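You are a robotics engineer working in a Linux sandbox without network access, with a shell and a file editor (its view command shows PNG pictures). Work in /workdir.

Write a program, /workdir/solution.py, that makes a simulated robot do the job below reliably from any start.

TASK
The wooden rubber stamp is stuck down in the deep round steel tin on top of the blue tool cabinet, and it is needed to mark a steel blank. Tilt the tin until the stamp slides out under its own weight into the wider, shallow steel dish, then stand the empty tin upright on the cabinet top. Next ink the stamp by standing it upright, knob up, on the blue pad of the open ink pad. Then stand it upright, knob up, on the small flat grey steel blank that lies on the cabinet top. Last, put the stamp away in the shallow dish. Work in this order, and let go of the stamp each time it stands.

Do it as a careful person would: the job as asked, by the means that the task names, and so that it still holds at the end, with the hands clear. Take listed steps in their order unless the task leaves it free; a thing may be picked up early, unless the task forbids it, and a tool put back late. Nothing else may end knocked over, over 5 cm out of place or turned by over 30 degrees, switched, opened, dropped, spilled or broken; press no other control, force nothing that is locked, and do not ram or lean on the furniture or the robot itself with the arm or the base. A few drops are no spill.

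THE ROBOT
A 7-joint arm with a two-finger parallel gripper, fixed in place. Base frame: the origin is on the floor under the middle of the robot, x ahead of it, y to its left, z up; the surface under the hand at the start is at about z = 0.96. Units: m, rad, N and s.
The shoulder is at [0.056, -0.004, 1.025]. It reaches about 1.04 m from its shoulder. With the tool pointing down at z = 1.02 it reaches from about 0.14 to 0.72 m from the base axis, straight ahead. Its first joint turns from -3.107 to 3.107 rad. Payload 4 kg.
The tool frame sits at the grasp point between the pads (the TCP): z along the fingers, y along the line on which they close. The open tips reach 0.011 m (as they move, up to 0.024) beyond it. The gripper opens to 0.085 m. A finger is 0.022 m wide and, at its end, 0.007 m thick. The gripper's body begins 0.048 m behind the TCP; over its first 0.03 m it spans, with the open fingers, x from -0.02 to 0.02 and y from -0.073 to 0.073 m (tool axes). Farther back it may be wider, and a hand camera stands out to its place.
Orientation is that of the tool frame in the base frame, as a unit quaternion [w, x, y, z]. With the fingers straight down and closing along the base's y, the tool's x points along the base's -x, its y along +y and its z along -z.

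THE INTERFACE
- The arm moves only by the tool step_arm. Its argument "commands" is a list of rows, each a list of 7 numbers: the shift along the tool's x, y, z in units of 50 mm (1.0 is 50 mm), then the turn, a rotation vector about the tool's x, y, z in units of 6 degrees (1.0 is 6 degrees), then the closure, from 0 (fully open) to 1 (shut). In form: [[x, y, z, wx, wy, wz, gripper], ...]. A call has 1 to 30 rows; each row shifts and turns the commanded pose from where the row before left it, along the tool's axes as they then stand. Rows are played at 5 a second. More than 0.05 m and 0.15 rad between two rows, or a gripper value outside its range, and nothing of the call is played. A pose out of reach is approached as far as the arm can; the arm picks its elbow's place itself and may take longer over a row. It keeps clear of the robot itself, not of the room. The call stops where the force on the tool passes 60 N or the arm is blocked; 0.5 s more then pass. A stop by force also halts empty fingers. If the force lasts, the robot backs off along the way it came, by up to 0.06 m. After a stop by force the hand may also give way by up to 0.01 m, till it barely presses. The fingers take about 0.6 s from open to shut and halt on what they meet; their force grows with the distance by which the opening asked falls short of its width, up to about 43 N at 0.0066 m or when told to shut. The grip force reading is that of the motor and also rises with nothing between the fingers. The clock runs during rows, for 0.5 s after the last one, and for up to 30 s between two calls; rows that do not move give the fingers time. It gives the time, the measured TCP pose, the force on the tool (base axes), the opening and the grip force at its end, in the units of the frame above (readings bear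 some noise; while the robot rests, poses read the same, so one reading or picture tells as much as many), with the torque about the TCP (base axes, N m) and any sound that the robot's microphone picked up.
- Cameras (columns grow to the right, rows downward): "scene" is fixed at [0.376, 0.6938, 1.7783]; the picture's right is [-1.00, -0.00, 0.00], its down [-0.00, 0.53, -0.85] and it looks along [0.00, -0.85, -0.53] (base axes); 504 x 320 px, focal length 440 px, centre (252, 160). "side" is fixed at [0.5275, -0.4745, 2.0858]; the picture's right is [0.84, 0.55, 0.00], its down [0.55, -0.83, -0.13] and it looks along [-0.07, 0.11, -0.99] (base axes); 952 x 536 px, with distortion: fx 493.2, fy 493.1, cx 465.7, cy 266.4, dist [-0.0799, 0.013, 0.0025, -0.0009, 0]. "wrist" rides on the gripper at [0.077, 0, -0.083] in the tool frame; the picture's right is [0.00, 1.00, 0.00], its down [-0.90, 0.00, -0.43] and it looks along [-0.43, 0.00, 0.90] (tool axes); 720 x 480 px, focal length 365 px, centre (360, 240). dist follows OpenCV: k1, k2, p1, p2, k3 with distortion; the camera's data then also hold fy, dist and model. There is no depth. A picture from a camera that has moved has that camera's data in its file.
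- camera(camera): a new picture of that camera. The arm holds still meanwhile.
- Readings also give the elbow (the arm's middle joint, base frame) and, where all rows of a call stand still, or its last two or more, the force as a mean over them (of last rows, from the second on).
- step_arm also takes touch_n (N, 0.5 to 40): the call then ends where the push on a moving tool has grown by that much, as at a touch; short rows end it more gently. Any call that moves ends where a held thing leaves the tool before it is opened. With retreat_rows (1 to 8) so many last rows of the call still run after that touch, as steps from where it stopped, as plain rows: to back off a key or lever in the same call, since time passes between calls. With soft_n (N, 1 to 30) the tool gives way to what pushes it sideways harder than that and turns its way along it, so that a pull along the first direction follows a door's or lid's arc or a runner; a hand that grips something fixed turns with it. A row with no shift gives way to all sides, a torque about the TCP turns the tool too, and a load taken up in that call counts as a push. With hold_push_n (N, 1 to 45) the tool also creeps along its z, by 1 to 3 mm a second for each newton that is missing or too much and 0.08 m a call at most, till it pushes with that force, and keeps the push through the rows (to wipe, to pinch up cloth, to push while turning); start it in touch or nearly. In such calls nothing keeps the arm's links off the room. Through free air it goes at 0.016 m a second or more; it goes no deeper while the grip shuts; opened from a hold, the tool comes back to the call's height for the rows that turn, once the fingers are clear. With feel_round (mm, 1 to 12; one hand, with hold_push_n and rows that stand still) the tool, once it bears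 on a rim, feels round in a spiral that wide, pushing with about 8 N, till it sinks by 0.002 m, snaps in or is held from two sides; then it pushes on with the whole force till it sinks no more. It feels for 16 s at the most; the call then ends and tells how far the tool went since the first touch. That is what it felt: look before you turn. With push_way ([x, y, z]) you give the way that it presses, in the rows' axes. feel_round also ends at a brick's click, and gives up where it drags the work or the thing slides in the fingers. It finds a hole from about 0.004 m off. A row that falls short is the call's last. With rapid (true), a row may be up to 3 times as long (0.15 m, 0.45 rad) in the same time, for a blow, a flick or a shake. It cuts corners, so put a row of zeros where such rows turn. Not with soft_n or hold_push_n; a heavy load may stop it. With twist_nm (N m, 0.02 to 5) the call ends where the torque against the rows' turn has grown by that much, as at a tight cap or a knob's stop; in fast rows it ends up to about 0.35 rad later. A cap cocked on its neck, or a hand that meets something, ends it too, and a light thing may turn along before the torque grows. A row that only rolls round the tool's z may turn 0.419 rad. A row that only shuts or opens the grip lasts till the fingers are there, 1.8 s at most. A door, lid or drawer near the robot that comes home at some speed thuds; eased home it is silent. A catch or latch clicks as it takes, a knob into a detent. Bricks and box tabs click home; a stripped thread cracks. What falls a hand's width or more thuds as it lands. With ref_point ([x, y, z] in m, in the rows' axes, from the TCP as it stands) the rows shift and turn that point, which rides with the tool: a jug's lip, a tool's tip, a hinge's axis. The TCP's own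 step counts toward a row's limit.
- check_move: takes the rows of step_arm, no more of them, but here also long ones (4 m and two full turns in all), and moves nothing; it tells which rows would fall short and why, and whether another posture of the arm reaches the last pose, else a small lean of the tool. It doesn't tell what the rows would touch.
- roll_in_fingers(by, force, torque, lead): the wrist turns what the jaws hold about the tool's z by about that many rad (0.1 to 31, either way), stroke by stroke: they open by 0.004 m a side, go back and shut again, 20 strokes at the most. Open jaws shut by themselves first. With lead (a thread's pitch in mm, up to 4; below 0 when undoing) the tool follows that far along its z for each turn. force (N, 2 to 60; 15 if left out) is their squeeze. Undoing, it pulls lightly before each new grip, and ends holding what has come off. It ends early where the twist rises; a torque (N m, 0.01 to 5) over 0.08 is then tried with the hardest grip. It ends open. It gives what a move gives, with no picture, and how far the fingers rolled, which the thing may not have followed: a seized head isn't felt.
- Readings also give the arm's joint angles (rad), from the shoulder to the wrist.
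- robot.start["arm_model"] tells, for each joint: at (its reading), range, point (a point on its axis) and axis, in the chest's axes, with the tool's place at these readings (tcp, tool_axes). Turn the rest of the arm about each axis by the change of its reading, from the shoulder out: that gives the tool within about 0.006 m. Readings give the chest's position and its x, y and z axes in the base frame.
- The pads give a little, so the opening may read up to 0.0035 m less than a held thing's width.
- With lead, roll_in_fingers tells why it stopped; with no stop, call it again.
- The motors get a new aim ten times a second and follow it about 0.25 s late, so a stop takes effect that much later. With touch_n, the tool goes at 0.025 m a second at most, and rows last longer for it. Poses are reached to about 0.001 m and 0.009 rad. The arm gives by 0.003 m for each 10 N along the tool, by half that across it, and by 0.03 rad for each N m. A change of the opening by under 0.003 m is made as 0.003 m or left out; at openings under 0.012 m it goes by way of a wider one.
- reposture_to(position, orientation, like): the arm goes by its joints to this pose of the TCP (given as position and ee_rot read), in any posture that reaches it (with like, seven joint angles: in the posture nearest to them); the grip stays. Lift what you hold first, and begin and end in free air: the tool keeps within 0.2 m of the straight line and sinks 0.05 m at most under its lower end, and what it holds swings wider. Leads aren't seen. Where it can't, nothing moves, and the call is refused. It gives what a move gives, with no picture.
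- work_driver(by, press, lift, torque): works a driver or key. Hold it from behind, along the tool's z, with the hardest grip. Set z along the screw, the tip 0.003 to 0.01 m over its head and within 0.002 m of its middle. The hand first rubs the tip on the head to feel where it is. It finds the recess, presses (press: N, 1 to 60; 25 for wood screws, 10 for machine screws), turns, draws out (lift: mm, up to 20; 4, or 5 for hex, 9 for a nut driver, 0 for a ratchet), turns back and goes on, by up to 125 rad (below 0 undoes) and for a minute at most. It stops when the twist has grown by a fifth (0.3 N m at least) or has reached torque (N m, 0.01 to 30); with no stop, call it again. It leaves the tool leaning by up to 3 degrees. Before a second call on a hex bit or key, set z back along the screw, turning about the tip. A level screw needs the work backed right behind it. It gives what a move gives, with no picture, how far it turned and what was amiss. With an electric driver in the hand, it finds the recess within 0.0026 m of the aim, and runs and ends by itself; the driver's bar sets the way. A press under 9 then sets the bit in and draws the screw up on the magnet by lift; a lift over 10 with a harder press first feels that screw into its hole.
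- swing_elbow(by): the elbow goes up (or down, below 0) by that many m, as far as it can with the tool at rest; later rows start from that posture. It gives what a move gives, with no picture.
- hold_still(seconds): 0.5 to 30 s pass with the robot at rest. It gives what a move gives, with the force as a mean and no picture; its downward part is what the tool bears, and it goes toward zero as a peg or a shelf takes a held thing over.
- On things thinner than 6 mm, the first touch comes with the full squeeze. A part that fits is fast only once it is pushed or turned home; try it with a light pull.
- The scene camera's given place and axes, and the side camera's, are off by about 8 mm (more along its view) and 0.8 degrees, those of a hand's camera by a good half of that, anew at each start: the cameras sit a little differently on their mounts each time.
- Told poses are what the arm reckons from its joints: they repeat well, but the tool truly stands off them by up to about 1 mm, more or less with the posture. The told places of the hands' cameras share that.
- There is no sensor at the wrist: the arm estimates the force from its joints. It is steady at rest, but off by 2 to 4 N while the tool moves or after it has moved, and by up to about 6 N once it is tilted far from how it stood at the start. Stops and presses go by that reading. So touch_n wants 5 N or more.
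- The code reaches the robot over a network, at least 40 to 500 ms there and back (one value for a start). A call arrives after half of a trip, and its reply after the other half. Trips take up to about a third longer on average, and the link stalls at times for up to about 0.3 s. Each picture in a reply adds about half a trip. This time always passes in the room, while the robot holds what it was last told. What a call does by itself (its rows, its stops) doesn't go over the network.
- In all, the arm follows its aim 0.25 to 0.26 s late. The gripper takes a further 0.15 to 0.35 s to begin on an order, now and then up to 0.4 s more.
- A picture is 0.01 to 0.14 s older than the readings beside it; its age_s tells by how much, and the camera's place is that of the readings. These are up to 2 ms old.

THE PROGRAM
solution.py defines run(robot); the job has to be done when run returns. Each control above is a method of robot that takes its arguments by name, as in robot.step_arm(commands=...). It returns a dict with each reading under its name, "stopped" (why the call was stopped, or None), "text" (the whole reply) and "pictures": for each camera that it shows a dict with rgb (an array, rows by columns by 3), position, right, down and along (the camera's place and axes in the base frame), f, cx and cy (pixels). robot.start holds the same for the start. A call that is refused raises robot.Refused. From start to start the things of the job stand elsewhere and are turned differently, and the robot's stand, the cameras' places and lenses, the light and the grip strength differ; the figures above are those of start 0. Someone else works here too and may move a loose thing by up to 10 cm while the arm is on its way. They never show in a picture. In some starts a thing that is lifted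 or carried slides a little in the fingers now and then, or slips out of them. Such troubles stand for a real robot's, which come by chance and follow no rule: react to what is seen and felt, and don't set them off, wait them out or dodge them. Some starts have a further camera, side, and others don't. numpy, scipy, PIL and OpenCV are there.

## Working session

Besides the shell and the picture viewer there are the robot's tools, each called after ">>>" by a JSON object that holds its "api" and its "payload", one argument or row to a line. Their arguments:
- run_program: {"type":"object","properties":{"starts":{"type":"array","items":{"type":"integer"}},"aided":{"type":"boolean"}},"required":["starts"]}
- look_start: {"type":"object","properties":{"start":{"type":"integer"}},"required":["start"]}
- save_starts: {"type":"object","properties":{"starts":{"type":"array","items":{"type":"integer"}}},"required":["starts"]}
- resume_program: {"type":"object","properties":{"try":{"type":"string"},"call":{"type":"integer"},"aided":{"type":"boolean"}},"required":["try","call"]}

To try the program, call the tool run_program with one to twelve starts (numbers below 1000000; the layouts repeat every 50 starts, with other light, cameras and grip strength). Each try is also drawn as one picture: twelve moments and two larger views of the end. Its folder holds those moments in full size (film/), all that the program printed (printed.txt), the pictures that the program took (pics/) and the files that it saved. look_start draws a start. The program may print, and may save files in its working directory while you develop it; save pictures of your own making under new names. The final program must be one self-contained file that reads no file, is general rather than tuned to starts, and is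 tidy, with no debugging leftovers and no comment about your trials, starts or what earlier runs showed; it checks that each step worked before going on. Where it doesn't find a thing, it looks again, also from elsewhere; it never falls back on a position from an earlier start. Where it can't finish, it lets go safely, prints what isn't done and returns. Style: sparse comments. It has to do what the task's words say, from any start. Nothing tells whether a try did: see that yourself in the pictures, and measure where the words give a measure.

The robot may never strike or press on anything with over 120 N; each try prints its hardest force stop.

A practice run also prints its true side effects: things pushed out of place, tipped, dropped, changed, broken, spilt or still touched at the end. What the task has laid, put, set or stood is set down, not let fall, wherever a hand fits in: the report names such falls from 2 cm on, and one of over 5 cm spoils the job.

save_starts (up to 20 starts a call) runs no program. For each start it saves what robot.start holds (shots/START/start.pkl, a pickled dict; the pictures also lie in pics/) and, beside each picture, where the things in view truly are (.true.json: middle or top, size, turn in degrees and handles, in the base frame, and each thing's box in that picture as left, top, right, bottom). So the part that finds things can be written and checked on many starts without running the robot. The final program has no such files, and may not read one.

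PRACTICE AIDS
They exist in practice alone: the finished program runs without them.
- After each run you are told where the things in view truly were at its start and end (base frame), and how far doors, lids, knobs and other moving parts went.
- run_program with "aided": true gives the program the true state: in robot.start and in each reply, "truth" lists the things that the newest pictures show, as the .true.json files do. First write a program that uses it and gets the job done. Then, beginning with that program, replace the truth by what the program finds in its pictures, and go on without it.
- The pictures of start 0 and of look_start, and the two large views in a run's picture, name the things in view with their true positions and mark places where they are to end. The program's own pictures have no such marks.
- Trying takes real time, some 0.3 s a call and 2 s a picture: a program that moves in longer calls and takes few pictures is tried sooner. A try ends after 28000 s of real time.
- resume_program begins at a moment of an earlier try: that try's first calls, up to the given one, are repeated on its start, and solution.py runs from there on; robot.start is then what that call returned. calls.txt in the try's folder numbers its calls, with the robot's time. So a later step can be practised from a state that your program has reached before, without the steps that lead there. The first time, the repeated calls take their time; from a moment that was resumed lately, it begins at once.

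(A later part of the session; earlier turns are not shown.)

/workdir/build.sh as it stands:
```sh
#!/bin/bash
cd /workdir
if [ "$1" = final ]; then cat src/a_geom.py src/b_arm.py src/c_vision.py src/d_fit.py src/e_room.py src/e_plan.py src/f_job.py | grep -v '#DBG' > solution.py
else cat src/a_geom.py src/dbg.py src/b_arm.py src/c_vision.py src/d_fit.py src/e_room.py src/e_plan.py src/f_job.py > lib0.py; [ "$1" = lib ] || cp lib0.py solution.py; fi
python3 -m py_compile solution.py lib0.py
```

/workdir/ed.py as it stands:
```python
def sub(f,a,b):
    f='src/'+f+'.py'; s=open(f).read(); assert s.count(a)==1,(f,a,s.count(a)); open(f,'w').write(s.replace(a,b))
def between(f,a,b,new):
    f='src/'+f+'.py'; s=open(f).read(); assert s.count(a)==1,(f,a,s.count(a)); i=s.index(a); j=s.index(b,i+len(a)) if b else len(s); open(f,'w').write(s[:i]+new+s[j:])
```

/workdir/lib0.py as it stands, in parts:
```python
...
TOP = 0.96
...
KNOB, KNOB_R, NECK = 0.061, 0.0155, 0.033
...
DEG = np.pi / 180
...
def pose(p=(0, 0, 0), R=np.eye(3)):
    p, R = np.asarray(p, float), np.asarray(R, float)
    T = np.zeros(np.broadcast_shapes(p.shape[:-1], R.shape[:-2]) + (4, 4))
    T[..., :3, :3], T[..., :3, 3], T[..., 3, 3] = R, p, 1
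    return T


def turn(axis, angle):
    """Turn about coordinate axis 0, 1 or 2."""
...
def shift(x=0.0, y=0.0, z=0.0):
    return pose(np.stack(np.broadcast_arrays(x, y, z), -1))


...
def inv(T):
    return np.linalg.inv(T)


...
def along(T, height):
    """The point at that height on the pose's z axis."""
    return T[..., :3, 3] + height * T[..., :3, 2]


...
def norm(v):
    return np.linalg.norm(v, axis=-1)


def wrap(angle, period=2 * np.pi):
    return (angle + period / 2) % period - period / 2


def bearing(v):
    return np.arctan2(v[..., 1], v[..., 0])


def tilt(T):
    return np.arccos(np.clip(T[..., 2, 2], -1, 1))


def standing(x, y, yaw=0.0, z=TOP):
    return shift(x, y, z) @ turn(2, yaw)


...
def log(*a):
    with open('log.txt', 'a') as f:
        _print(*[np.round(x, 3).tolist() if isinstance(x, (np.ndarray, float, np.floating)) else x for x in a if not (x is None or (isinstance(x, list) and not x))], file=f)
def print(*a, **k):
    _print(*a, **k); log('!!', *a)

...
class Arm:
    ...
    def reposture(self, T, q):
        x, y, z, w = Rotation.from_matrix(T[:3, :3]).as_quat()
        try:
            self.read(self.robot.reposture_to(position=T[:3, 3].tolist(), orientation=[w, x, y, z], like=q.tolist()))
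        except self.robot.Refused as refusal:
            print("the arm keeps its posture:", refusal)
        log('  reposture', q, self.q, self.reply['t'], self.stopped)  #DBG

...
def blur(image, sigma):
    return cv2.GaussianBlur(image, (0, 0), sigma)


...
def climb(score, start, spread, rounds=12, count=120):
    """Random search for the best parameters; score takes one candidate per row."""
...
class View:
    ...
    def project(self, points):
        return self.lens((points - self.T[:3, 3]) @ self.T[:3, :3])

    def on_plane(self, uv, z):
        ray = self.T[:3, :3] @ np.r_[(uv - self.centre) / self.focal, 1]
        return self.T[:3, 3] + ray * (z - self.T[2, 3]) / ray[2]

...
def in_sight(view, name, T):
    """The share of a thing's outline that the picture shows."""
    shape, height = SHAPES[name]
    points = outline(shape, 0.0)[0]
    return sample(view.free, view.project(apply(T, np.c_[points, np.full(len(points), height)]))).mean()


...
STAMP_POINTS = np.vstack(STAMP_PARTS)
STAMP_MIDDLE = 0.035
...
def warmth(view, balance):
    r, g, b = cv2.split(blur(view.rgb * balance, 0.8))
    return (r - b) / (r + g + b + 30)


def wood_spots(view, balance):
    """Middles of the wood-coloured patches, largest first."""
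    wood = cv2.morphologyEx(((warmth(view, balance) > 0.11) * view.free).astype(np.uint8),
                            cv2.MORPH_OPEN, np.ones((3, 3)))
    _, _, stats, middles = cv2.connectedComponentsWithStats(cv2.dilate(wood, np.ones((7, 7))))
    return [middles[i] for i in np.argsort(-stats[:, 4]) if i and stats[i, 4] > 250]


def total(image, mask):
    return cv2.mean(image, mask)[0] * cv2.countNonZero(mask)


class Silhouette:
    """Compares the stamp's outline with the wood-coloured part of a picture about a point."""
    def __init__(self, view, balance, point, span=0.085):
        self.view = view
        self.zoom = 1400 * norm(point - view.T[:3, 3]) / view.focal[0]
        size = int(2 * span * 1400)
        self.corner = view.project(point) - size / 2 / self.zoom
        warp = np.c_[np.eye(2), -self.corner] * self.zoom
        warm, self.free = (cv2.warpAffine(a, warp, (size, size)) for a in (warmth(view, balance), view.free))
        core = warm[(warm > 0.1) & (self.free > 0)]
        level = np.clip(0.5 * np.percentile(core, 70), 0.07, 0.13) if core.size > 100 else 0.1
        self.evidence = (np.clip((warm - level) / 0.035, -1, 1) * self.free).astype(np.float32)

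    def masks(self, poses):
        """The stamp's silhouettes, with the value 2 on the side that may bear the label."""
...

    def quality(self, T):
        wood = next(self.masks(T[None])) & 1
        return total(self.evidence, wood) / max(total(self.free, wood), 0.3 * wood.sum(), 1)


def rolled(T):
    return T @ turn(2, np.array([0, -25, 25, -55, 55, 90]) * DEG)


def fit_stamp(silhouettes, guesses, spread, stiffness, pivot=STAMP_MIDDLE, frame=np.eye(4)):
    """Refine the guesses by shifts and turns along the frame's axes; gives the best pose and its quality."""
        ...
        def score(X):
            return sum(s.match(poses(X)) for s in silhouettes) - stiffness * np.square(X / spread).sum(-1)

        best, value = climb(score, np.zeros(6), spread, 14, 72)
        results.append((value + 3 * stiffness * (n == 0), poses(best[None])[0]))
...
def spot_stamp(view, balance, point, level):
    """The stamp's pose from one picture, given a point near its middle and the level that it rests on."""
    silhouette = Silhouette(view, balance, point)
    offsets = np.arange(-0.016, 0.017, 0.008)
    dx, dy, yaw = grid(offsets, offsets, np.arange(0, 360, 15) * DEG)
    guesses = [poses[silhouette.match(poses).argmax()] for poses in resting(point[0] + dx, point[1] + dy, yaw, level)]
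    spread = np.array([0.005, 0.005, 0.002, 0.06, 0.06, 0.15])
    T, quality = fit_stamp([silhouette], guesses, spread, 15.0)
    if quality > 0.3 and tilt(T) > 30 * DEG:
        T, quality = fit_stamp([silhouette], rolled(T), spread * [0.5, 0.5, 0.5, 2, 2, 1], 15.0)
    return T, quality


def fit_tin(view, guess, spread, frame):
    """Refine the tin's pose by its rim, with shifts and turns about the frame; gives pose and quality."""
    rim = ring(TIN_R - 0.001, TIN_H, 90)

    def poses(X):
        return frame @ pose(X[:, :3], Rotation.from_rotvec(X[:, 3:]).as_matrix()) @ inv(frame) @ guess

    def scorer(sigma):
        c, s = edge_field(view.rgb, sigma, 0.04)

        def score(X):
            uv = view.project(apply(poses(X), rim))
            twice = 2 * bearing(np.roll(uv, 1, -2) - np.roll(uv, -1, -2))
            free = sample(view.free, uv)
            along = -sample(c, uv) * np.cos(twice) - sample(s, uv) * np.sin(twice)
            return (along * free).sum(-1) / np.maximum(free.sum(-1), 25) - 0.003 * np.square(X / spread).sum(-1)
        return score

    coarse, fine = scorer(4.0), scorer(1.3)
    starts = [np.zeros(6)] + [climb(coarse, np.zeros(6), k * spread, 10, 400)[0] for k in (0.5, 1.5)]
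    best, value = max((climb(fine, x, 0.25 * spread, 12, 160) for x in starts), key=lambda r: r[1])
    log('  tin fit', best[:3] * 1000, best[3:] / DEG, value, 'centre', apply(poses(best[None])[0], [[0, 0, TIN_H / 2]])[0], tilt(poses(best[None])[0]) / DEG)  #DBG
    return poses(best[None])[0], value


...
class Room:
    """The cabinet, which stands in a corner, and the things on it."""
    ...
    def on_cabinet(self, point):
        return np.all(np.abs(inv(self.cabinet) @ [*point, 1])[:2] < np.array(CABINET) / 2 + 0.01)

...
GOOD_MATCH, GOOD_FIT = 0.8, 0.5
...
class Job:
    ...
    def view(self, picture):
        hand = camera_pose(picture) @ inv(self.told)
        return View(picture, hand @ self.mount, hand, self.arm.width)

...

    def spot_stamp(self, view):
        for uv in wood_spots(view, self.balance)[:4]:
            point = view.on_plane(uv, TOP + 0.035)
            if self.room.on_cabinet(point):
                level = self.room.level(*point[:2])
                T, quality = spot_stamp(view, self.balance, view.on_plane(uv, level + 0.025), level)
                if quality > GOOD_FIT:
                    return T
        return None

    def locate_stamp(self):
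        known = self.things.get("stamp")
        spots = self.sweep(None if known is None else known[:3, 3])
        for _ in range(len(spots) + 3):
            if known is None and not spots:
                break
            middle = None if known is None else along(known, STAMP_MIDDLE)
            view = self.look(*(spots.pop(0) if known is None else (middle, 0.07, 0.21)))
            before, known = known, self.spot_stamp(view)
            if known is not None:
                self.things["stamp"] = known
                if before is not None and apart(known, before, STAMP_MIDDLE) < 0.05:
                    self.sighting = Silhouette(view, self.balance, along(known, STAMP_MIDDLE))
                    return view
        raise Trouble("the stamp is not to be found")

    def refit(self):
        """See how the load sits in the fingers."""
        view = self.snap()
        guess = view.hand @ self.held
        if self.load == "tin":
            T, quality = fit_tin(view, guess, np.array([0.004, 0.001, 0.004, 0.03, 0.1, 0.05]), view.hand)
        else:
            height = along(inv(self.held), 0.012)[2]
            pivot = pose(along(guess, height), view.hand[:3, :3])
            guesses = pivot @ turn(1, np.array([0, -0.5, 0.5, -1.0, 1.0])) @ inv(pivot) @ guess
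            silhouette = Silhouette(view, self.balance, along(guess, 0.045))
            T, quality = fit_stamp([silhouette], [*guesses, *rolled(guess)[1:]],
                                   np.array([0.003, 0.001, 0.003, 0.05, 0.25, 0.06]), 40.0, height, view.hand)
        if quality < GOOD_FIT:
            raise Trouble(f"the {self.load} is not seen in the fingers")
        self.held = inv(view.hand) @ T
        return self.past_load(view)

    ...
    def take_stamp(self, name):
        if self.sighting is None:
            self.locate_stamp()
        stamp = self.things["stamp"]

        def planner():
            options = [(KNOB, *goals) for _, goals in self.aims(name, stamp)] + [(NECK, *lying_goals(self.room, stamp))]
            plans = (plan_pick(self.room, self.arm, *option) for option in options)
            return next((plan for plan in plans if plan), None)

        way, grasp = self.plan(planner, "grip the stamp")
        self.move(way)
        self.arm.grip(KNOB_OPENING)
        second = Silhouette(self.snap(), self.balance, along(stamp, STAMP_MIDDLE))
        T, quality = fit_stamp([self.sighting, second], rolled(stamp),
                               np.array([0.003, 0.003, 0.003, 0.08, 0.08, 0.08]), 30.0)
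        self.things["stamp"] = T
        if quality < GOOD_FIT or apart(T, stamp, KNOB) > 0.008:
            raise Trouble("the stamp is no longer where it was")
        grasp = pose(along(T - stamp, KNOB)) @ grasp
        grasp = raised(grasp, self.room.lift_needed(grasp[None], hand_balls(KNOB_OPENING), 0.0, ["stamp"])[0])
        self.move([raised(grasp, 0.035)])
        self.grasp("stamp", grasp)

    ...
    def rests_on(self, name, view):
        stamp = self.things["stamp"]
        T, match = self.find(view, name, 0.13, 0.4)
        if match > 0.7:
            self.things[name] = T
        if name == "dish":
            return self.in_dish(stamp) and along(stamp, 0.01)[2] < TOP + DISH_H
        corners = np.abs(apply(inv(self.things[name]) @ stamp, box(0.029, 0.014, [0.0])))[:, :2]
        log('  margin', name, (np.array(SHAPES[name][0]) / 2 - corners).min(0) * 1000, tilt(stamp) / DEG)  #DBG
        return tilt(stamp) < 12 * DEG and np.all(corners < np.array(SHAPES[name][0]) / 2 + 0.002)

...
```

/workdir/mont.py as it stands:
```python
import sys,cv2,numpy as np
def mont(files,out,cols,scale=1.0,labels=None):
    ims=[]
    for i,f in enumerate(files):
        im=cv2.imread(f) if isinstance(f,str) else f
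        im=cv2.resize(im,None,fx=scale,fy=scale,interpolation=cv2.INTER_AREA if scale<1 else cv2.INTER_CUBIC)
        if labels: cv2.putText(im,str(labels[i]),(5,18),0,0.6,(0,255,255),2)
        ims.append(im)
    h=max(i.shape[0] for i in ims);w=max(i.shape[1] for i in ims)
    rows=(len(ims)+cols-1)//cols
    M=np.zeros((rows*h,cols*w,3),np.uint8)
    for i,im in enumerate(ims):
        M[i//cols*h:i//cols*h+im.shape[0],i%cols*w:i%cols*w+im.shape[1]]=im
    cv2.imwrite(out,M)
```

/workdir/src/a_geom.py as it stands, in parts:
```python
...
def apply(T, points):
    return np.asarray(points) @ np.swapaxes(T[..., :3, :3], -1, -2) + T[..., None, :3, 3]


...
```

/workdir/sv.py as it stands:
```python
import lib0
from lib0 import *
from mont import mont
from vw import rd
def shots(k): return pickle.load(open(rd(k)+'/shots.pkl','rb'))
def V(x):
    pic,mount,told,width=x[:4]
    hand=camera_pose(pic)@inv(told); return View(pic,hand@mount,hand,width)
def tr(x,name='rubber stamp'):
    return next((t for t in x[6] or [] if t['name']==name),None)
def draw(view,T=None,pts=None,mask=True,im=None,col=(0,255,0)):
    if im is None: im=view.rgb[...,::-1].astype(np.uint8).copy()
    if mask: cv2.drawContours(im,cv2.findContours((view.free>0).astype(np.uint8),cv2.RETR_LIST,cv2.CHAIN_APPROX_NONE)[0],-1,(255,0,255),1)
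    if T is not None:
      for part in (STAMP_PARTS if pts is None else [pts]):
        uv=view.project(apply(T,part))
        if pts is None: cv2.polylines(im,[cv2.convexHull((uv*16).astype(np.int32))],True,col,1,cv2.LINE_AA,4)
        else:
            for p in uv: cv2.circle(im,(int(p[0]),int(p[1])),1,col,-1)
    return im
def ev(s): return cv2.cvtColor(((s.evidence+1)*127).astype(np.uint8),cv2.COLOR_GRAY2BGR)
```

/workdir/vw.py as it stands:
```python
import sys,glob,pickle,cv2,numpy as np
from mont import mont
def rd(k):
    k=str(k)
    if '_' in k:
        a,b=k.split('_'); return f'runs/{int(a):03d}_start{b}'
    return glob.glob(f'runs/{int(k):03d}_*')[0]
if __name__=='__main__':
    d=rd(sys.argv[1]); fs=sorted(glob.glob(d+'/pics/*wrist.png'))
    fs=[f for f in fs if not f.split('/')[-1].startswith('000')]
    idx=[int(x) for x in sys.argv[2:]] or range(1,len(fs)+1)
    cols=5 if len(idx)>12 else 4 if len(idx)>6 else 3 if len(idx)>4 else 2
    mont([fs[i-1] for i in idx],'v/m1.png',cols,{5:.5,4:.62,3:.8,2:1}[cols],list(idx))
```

View /workdir/v/m1.png

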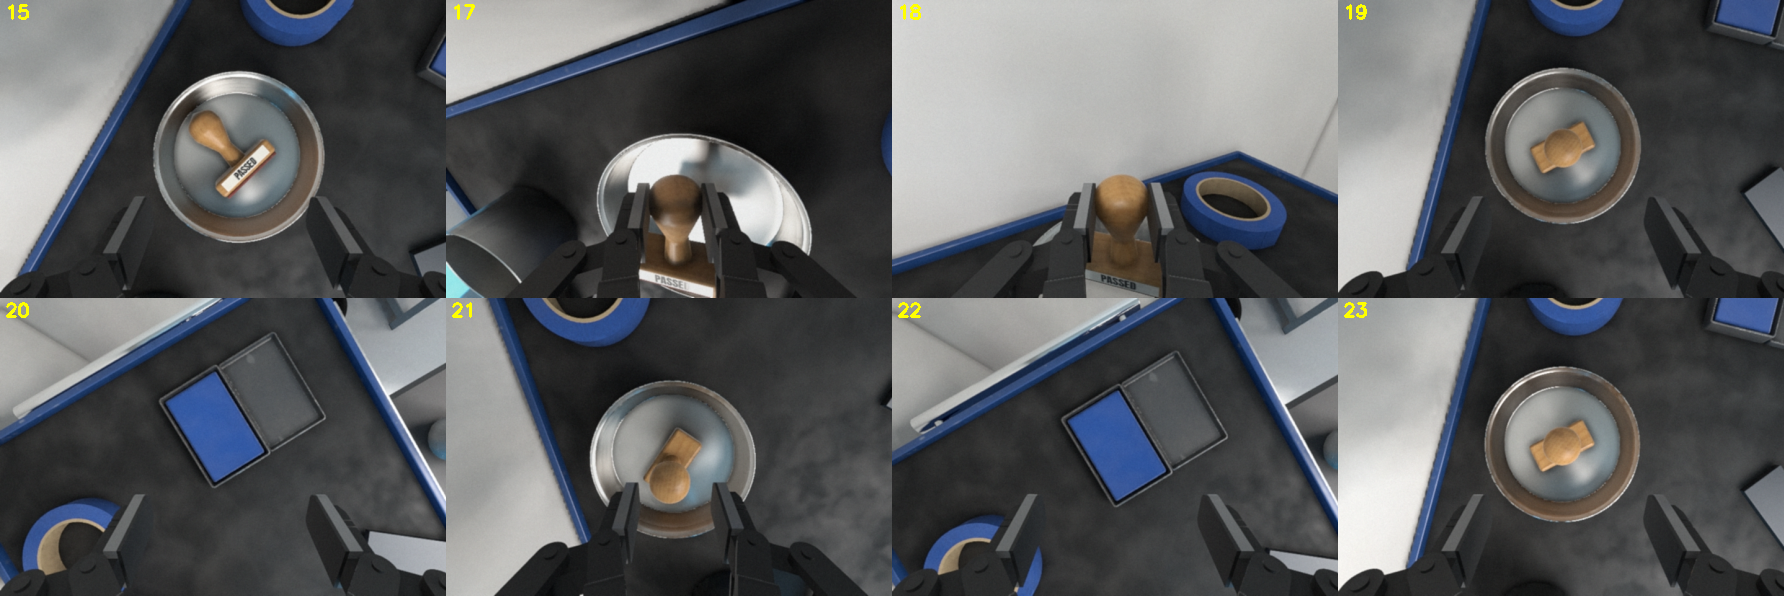

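```bash
cd /workdir; export OMP_NUM_THREADS=1 OPENBLAS_NUM_THREADS=1; cp lib0.py lib_old.py; python3 - <<'E'
from ed import *
between('d_fit','def wood_spots(','def total(','''def wood_spots(view, balance):
    """The middles of up to three wood-coloured patches, the densest first."""
    size = 0.014 * view.focal[0] / (view.T[2, 3] - TOP - 0.03)
    wood = blur(np.clip((warmth(view, balance) - 0.08) / 0.1, 0, 1).astype(np.float32) * view.free, size)
    for _ in range(3):
        _, density, _, uv = cv2.minMaxLoc(wood)
        if density > 0.15:
            yield np.array(uv)
        cv2.circle(wood, uv, int(4 * size), 0, -1)


''')
sub('d_fit','''        self.evidence = (np.clip((warm - level) / 0.035, -1, 1) * self.free).astype(np.float32)
''','''        self.evidence = np.clip((warm - level) / 0.035, -self.free, 1).astype(np.float32)
''')
sub('d_fit','''        return total(self.evidence, wood) / max''','''        return total(self.evidence * self.free, wood) / max''')
sub('d_fit','stiffness * np.square(X / spread).sum(-1)\n\n        best, value = climb(score, np.zeros(6), spread, 14, 72)','stiffness * (2 * np.log1p(np.square(X / spread) / 2)).sum(-1)\n\n        best, value = climb(score, np.zeros(6), spread, 14, 72)')
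sub('d_fit','offsets = np.arange(-0.016, 0.017, 0.008)','offsets = np.arange(-0.024, 0.025, 0.008)')
sub('d_fit','def fit_tin(','''def fit_held_stamp(view, balance, held):
    """The stamp's pose in the fingers, where it may have slid or swung about the pads."""
    guess, height = view.hand @ held, along(inv(held), 0.012)[2]
    pivot = pose(along(guess, height), view.hand[:3, :3])
    changes = [*turn(1, np.array([0, -0.5, 0.5, -1.0, 1.0])), *shift(0, 0, np.array([-0.012, 0.01]))]
    guesses = [*(pivot @ np.array(changes) @ inv(pivot) @ guess), *rolled(guess)[1:3]]
    return fit_stamp([Silhouette(view, balance, along(guess, 0.045))], guesses,
                     np.array([0.004, 0.001, 0.004, 0.06, 0.2, 0.08]), 40.0, height, view.hand)


def fit_tin(''')
between('f_job','''        guess = view.hand @ self.held
        if self.load == "tin":''','        if quality < GOOD_FIT:','''        if self.load == "tin":
            spread = np.array([0.004, 0.001, 0.004, 0.03, 0.1, 0.05])
            T, quality = fit_tin(view, view.hand @ self.held, spread, view.hand)
        else:
            T, quality = fit_held_stamp(view, self.balance, self.held)
''')
between('f_job','    def spot_stamp(self, view):','    def locate_stamp(','''    def spot_stamp(self, view):
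        best, most = None, GOOD_FIT
        for uv in wood_spots(view, self.balance):
            point = view.on_plane(uv, TOP + 0.035)
            if most < 0.8 and self.room.on_cabinet(point):
                level = self.room.level(*point[:2])
                T, quality = spot_stamp(view, self.balance, view.on_plane(uv, level + 0.025), level)
                if quality > most:
                    best, most = T, quality
        return best

''')
sub('f_job','''        if match > 0.7:
            self.things[name] = T''','''        if match > 0.7 and in_sight(view, name, T) > 0.7:
            self.things[name] = T''')
E
./build.sh lib; cat > te.py <<'E'
# offline evaluation of stamp fits on logged pictures
from sv import *
import sys
lib0.log=lambda *a:None
def errs(T,t):
    ek=along(T,KNOB)-t['handles'][0]; ec=along(T,.039)-t['centre']
    dy=wrap(bearing(T[:3,0])-t['yaw']*DEG,np.pi)/DEG
    return np.round(ek*1000).astype(int).tolist(),np.round(ec*1000).astype(int).tolist(),round(tilt(T)/DEG-t['tilt']),round(dy),max(norm(ek),norm(ec))*1000
def one(a):
    mode,k=a; out=[]; S=shots(k); known={}
    for i,x in enumerate(S):
        for t in x[6] or []: known[t['name']]=t
        t=tr(x); v=V(x)
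        if mode=='held' and x[4]=='stamp' and t:
            T,q=fit_held_stamp(v,x[7],x[5]); out.append((k,i+1,*errs(T,t),q,errs(v.hand@x[5],t)[-1]))
        if mode=='spot' and x[4] is None and x[3]>0.08 and i>10:
            j=Job.__new__(Job); j.balance=x[7]; c=known['tool cabinet top']
            j.room=Room(None,standing(*c['top'][:2],c['yaw']*DEG))
            for n,m in (('dish','steel parts dish'),('pad','ink pad'),('blank','short steel blank')):
                if m in known: j.room.things[n]=standing(*known[m]['centre'][:2],known[m]['yaw']*DEG)@shift(0,-.036*(n=='pad'),0)
            T=j.spot_stamp(v); t=known['rubber stamp']
            uv=v.project(np.array(t['centre'])); vis=tr(x) is not None and 60<uv[0]<660 and 60<uv[1]<300
            if T is None:
                if vis: out.append((k,i+1,'MISSED',0,0,0,99,0,uv.round()))
            else:
                q=Silhouette(v,x[7],along(T,.035)).quality(T); out.append((k,i+1,*errs(T,t),q,'vis' if vis else 'edge'))
    return out
if __name__=='__main__':
    from multiprocessing import Pool
    mode=sys.argv[1]; ks=[]
    for r in sys.argv[2:]: ks+=[r] if '_' in r else [f"{r}_{d.split('start')[1]}" for d in sorted(__import__('glob').glob(f'runs/{int(r):03d}_*'))]
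    with Pool(2) as P: R=sum(P.map(one,[(mode,k) for k in ks],1),[])
    e=np.array([r[6] for r in R]); print(len(R),'median %.1f p90 %.1f'%(np.median(e),np.percentile(e,90)),'q p10 %.2f'%np.percentile([r[7] for r in R],10))
    for r in R:
        if r[6]>4 or abs(r[4])>4 or abs(r[5])>5 or r[7]<.7: print(*[round(a,2) if isinstance(a,float) else a for a in r])
E
time python3 te.py held 10 12; time python3 te.py spot 12 10_5
```

```text
83 median 2.1 p90 4.5 q p10 0.83
12_4 37 [-4, -1, -8] [-1, 0, -8] 3 -1 8.92 0.95 13.42
12_4 38 [-3, -1, -8] [-2, 0, -8] 4 0 8.78 0.94 13.4
12_4 39 [-5, 1, -7] [-3, 2, -6] -2 -1 8.09 0.95 11.95
12_4 40 [-2, -1, -6] [-1, -1, -6] 2 -2 6.62 0.95 10.91
12_4 41 [-3, -1, -6] [-1, -1, -6] 3 -2 7.25 0.95 10.95
12_4 42 [-3, 1, -6] [-3, 1, -6] -1 -2 7.14 0.95 10.08
12_5 27 [-1, -4, -2] [-1, -5, -2] 1 0 5.24 0.58 2.72
12_6 25 [1, 0, 5] [1, 0, 5] 0 0 4.72 0.94 7.02
12_6 26 [3, 0, 5] [3, 0, 5] 0 0 5.8 0.97 5.78
68 median 2.2 p90 3.5 q p10 0.73
12_1 18 [-4, -3, 5] [-4, -2, 5] 1 1 6.99 0.95 vis
12_1 19 [-1, 0, 5] [-1, 0, 5] 1 0 5.42 0.96 vis
12_3 13 [8, 12, 0] [7, 6, 0] 0 18 14.54 0.65 edge
12_4 30 [-1, 3, -1] [-1, 4, -1] 2 -6 4.16 0.42 edge
12_6 13 [-1, 2, -2] [-1, 2, -1] 5 -1 3.34 0.75 edge
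12_8 14 [-5, -134, -13] [10, -155, -5] 20 45 155.7 0.85 edge
10_5 22 [-3, -2, -2] [-3, -3, -5] -6 -2 6.1 0.71 edge
10_5 23 [-1, -1, 0] [-1, 0, -2] -5 2 2.38 0.71 vis
10_5 24 [-1, 0, 1] [-1, 0, -2] -6 1 2.28 0.73 vis
10_5 25 [-1, -1, 1] [-1, 0, -2] -7 1 2.49 0.73 vis
10_5 26 [-1, -1, 0] [-1, 0, -3] -6 1 3.14 0.74 vis
10_5 27 [-1, -1, 1] [-1, 0, -2] -6 1 2.37 0.73 vis
10_5 28 [-2, -1, 1] [-2, 0, -2] -7 1 2.76 0.72 vis
real	0m33.684s
user	1m4.081s
sys	0m0.548s

real	0m37.976s
user	1m8.200s
sys	0m1.599s
```

```bash
cd /workdir; export OMP_NUM_THREADS=1 OPENBLAS_NUM_THREADS=1; cat > t25.py <<'E'
from sv import *
lib0.log=lambda *a:None
ims=[];evs=[]
for k,i in (('12_4',39),('12_5',27),('12_6',26),('12_4',32)):
    x=shots(k)[i-1]; v=V(x); T,q=fit_held_stamp(v,x[7],x[5]); s=Silhouette(v,x[7],along(T,.045))
    im=draw(v,T); t=tr(x); p=v.project(np.array(t['handles'][0])); cv2.circle(im,(int(p[0]),int(p[1])),3,(0,0,255),-1)
    ims.append(im[40:440,160:560]); w=warmth(v,x[7]); evs.append(cv2.applyColorMap(np.clip((w+.1)/.45*255,0,255).astype(np.uint8),cv2.COLORMAP_JET)[40:440,160:560])
x=shots('12_8')[13]; print(tr(x)); im=draw(V(x))
cv2.imwrite('v/m1.png',np.hstack([np.vstack([np.hstack(ims),np.hstack(evs)]),np.vstack([cv2.resize(im,(600,400)),np.zeros((400,600,3),np.uint8)])]))
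E
python3 t25.py
```

```text
{'name': 'rubber stamp', 'centre': [0.62, -0.375, 0.99], 'size': [0.062, 0.032, 0.078], 'yaw': -93.0, 'tilt': 89, 'foot_top_z': [0.973, 1.006], 'handles': [[0.641, -0.376, 0.99]]}
```

View /workdir/v/m1.png

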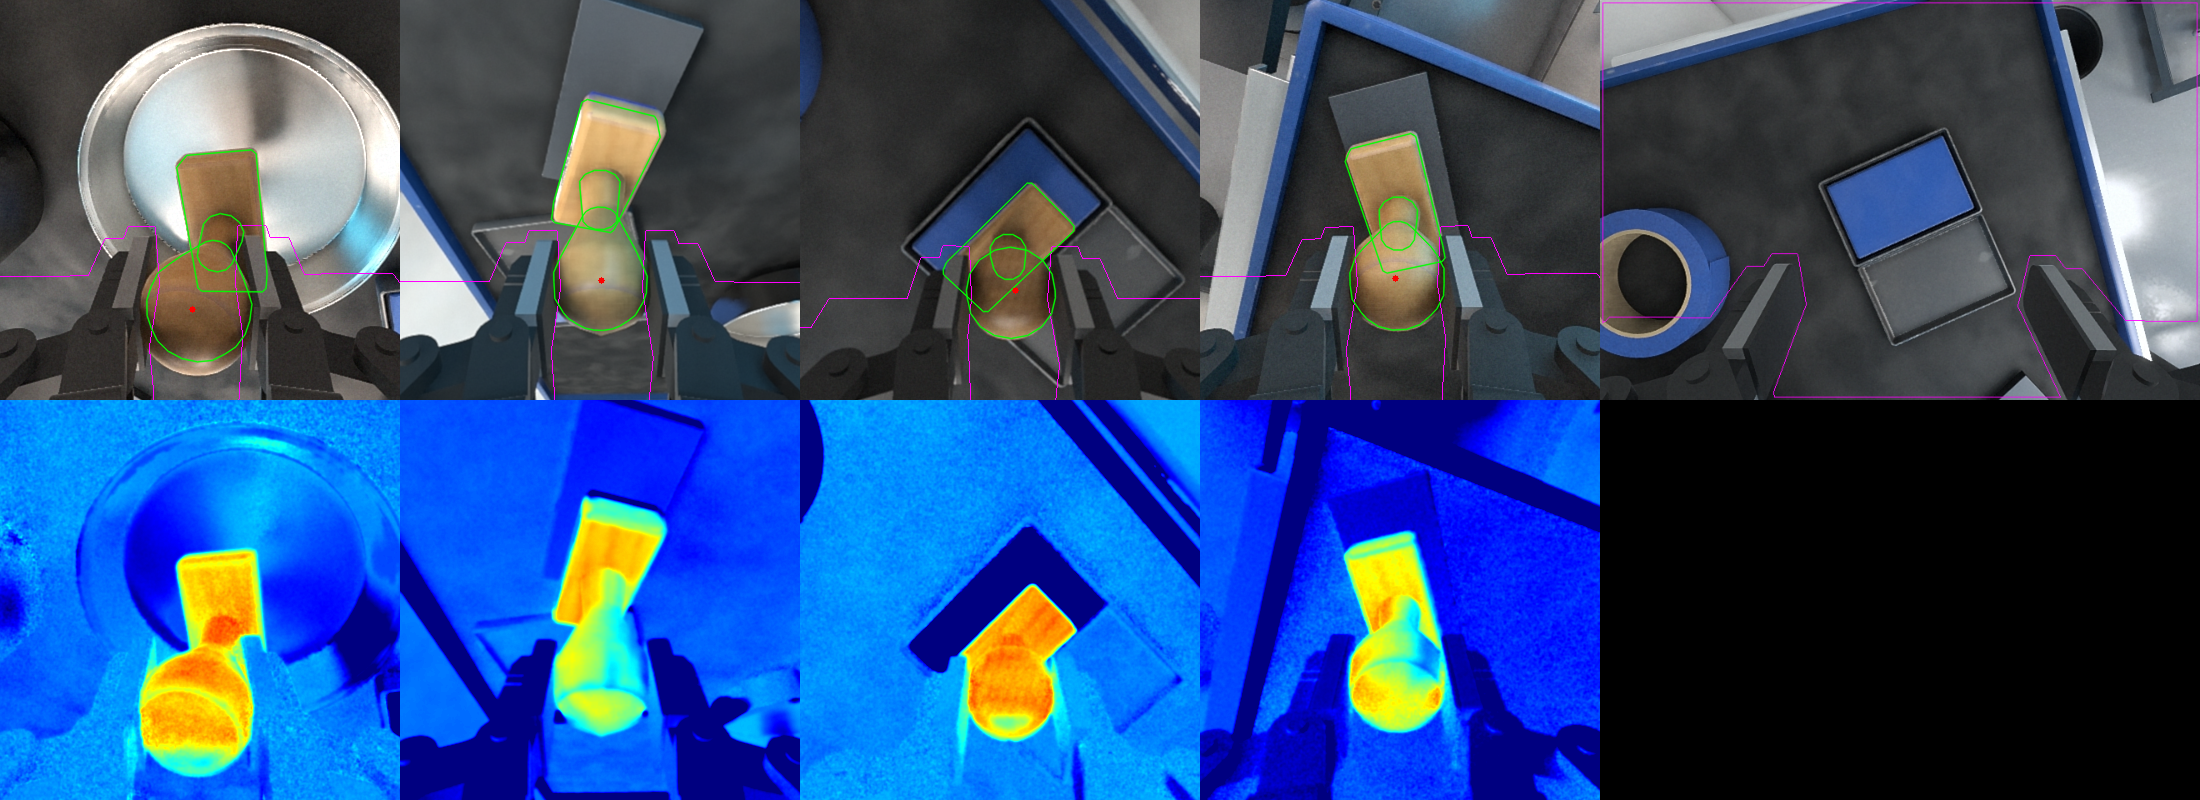

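```bash
cd /workdir; export OMP_NUM_THREADS=1 OPENBLAS_NUM_THREADS=1; python3 - <<'E'
from ed import *
between('d_fit','        core = warm[','        self.evidence =','''        core = warm[(warm > 0.1) & (self.free > 0)]
        wood = np.clip(np.percentile(core, 70), 0.16, 0.26) if core.size > 100 else 0.2
        ground = np.clip(np.ma.median(np.ma.array(warm, mask=self.free == 0)).item(), -0.04, 0.04)
        level = ground + 0.43 * (wood - ground)
''')
sub('d_fit','''    def quality(self, T):''','''    def quality(self, T, least_seen=0.3):''')
sub('d_fit','0.3 * wood.sum(), 1)','least_seen * wood.sum(), 1)')
sub('d_fit','''rolled(T), spread * [0.5, 0.5, 0.5, 2, 2, 1], 15.0)
    return T, quality''','''rolled(T), spread * [0.5, 0.5, 0.5, 2, 2, 1], 15.0)
    return T, silhouette.quality(T, 0.85)''')
sub('d_fit','np.array([0.004, 0.001, 0.004, 0.06, 0.2, 0.08]), 40.0, height, view.hand)','np.array([0.0012, 0.003, 0.005, 0.2, 0.07, 0.07]), 25.0, height, view.T)')
E
./build.sh lib; python3 te.py held 10 12; python3 te.py spot 12 10_5
```

```text
83 median 1.8 p90 3.1 q p10 0.88
12_1 35 [2, 3, 3] [1, 2, 2] 3 1 4.17 0.92 2.0
12_6 26 [3, 1, 4] [2, 1, 4] 1 2 5.22 0.98 5.78
63 median 2.2 p90 3.7 q p10 0.77
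12_1 18 [-5, -3, 7] [-4, -3, 7] 1 1 8.9 0.96 vis
12_1 27 [0, 1, 5] [0, 1, 5] 0 0 5.51 0.97 vis
12_1 28 [0, 0, 5] [0, 0, 5] 0 0 4.62 0.97 vis
12_1 33 [4, -3, 0] [2, -2, 0] 5 1 5.01 0.93 edge
12_4 30 [332, -382, -61] [316, -396, -33] 105 3 509.55 0.49 edge
12_6 39 [1, 0, 4] [1, 0, 4] 0 0 4.03 0.97 vis
10_5 22 [-2, 1, 2] [-3, -1, -2] -10 -3 3.8 0.72 edge
10_5 23 [-1, 0, 2] [-1, 0, 0] -6 2 2.43 0.77 vis
10_5 24 [-1, 0, 2] [-2, 0, -2] -8 1 2.4 0.77 vis
10_5 25 [-1, -1, 1] [-2, 0, -2] -7 1 2.68 0.77 vis
10_5 26 [-1, -1, 2] [-1, 0, -2] -7 1 2.13 0.77 vis
10_5 27 [-1, -1, 2] [-1, 0, -2] -8 1 2.16 0.76 vis
10_5 28 [-1, 0, 2] [-2, 0, -1] -7 1 2.42 0.77 vis
```

```bash
cd /workdir; export OMP_NUM_THREADS=1 OPENBLAS_NUM_THREADS=1; python3 - <<'E'
from ed import *
sub('d_fit','''    return T, silhouette.quality(T, 0.85)''','''    if tilt(T) < 6 * DEG:
        ray = along(T, STAMP_MIDDLE) - view.T[:3, 3]
        T = pose(ray * np.clip(level - T[2, 3], -0.007, 0.007) / ray[2]) @ T
    return T, silhouette.quality(T, 0.85) * (apply(T, STAMP_POINTS)[:, 2].min() > TOP - 0.008)''')
sub('f_job','np.array([0.003, 0.003, 0.003, 0.08, 0.08, 0.08]), 30.0)','np.array([0.003, 0.003, 0.0015, 0.08, 0.08, 0.08]), 40.0)')
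E
./build.sh; cat > sm.sh <<'E'
#!/bin/bash
# one-line summaries of a batch
for d in $(ls -d runs/$(printf %03d $1)_* | sort -t t -k3 -n); do n=${d##*start}; echo -n "$n: "; grep -E 'STEP|touched|margin|!!|MOVED|reposture' $d/log.txt | sed 's/STEP \([a-z]*\) .* \([0-9]*\)\..*/\1@\2/; s/touched at \(-*[0-9]*\).*/t\1/; s/margin \([a-z]\)[a-z]* \[\(-*[0-9]*\)[.0-9]*, \(-*[0-9]*\)[.0-9]*\] \([0-9]*\).*/\1(\2,\3,\4)/; s/reposture.*/RP/; s/ has slipped out of the fingers/ SLIP/; s/!! /!/; s/the //g' | tr -s ' \n' ' '; echo; done
E
chmod +x sm.sh; ./sm.sh 12 | head -3
```

```text
0: find@0 pour@12 stand@78 t2 ink@103 t1 p(18,8,1) stand@171 t0 b(19,8,0) put@227 t0 !Done. 
1: find@0 pour@12 stand@83 t-0 ink@110 !stamp SLIP t1 p(18,16,0) stand@206 !stamp SLIP t1 b(19,10,0) put@287 t1 !Done. 
3: find@0 pour@11 stand@76 t1 ink@102 t0 p(-29,-195,88) t1 p(17,2,0) stand@222 t-0 b(19,10,1) put@278 t-0 !Done. 
```

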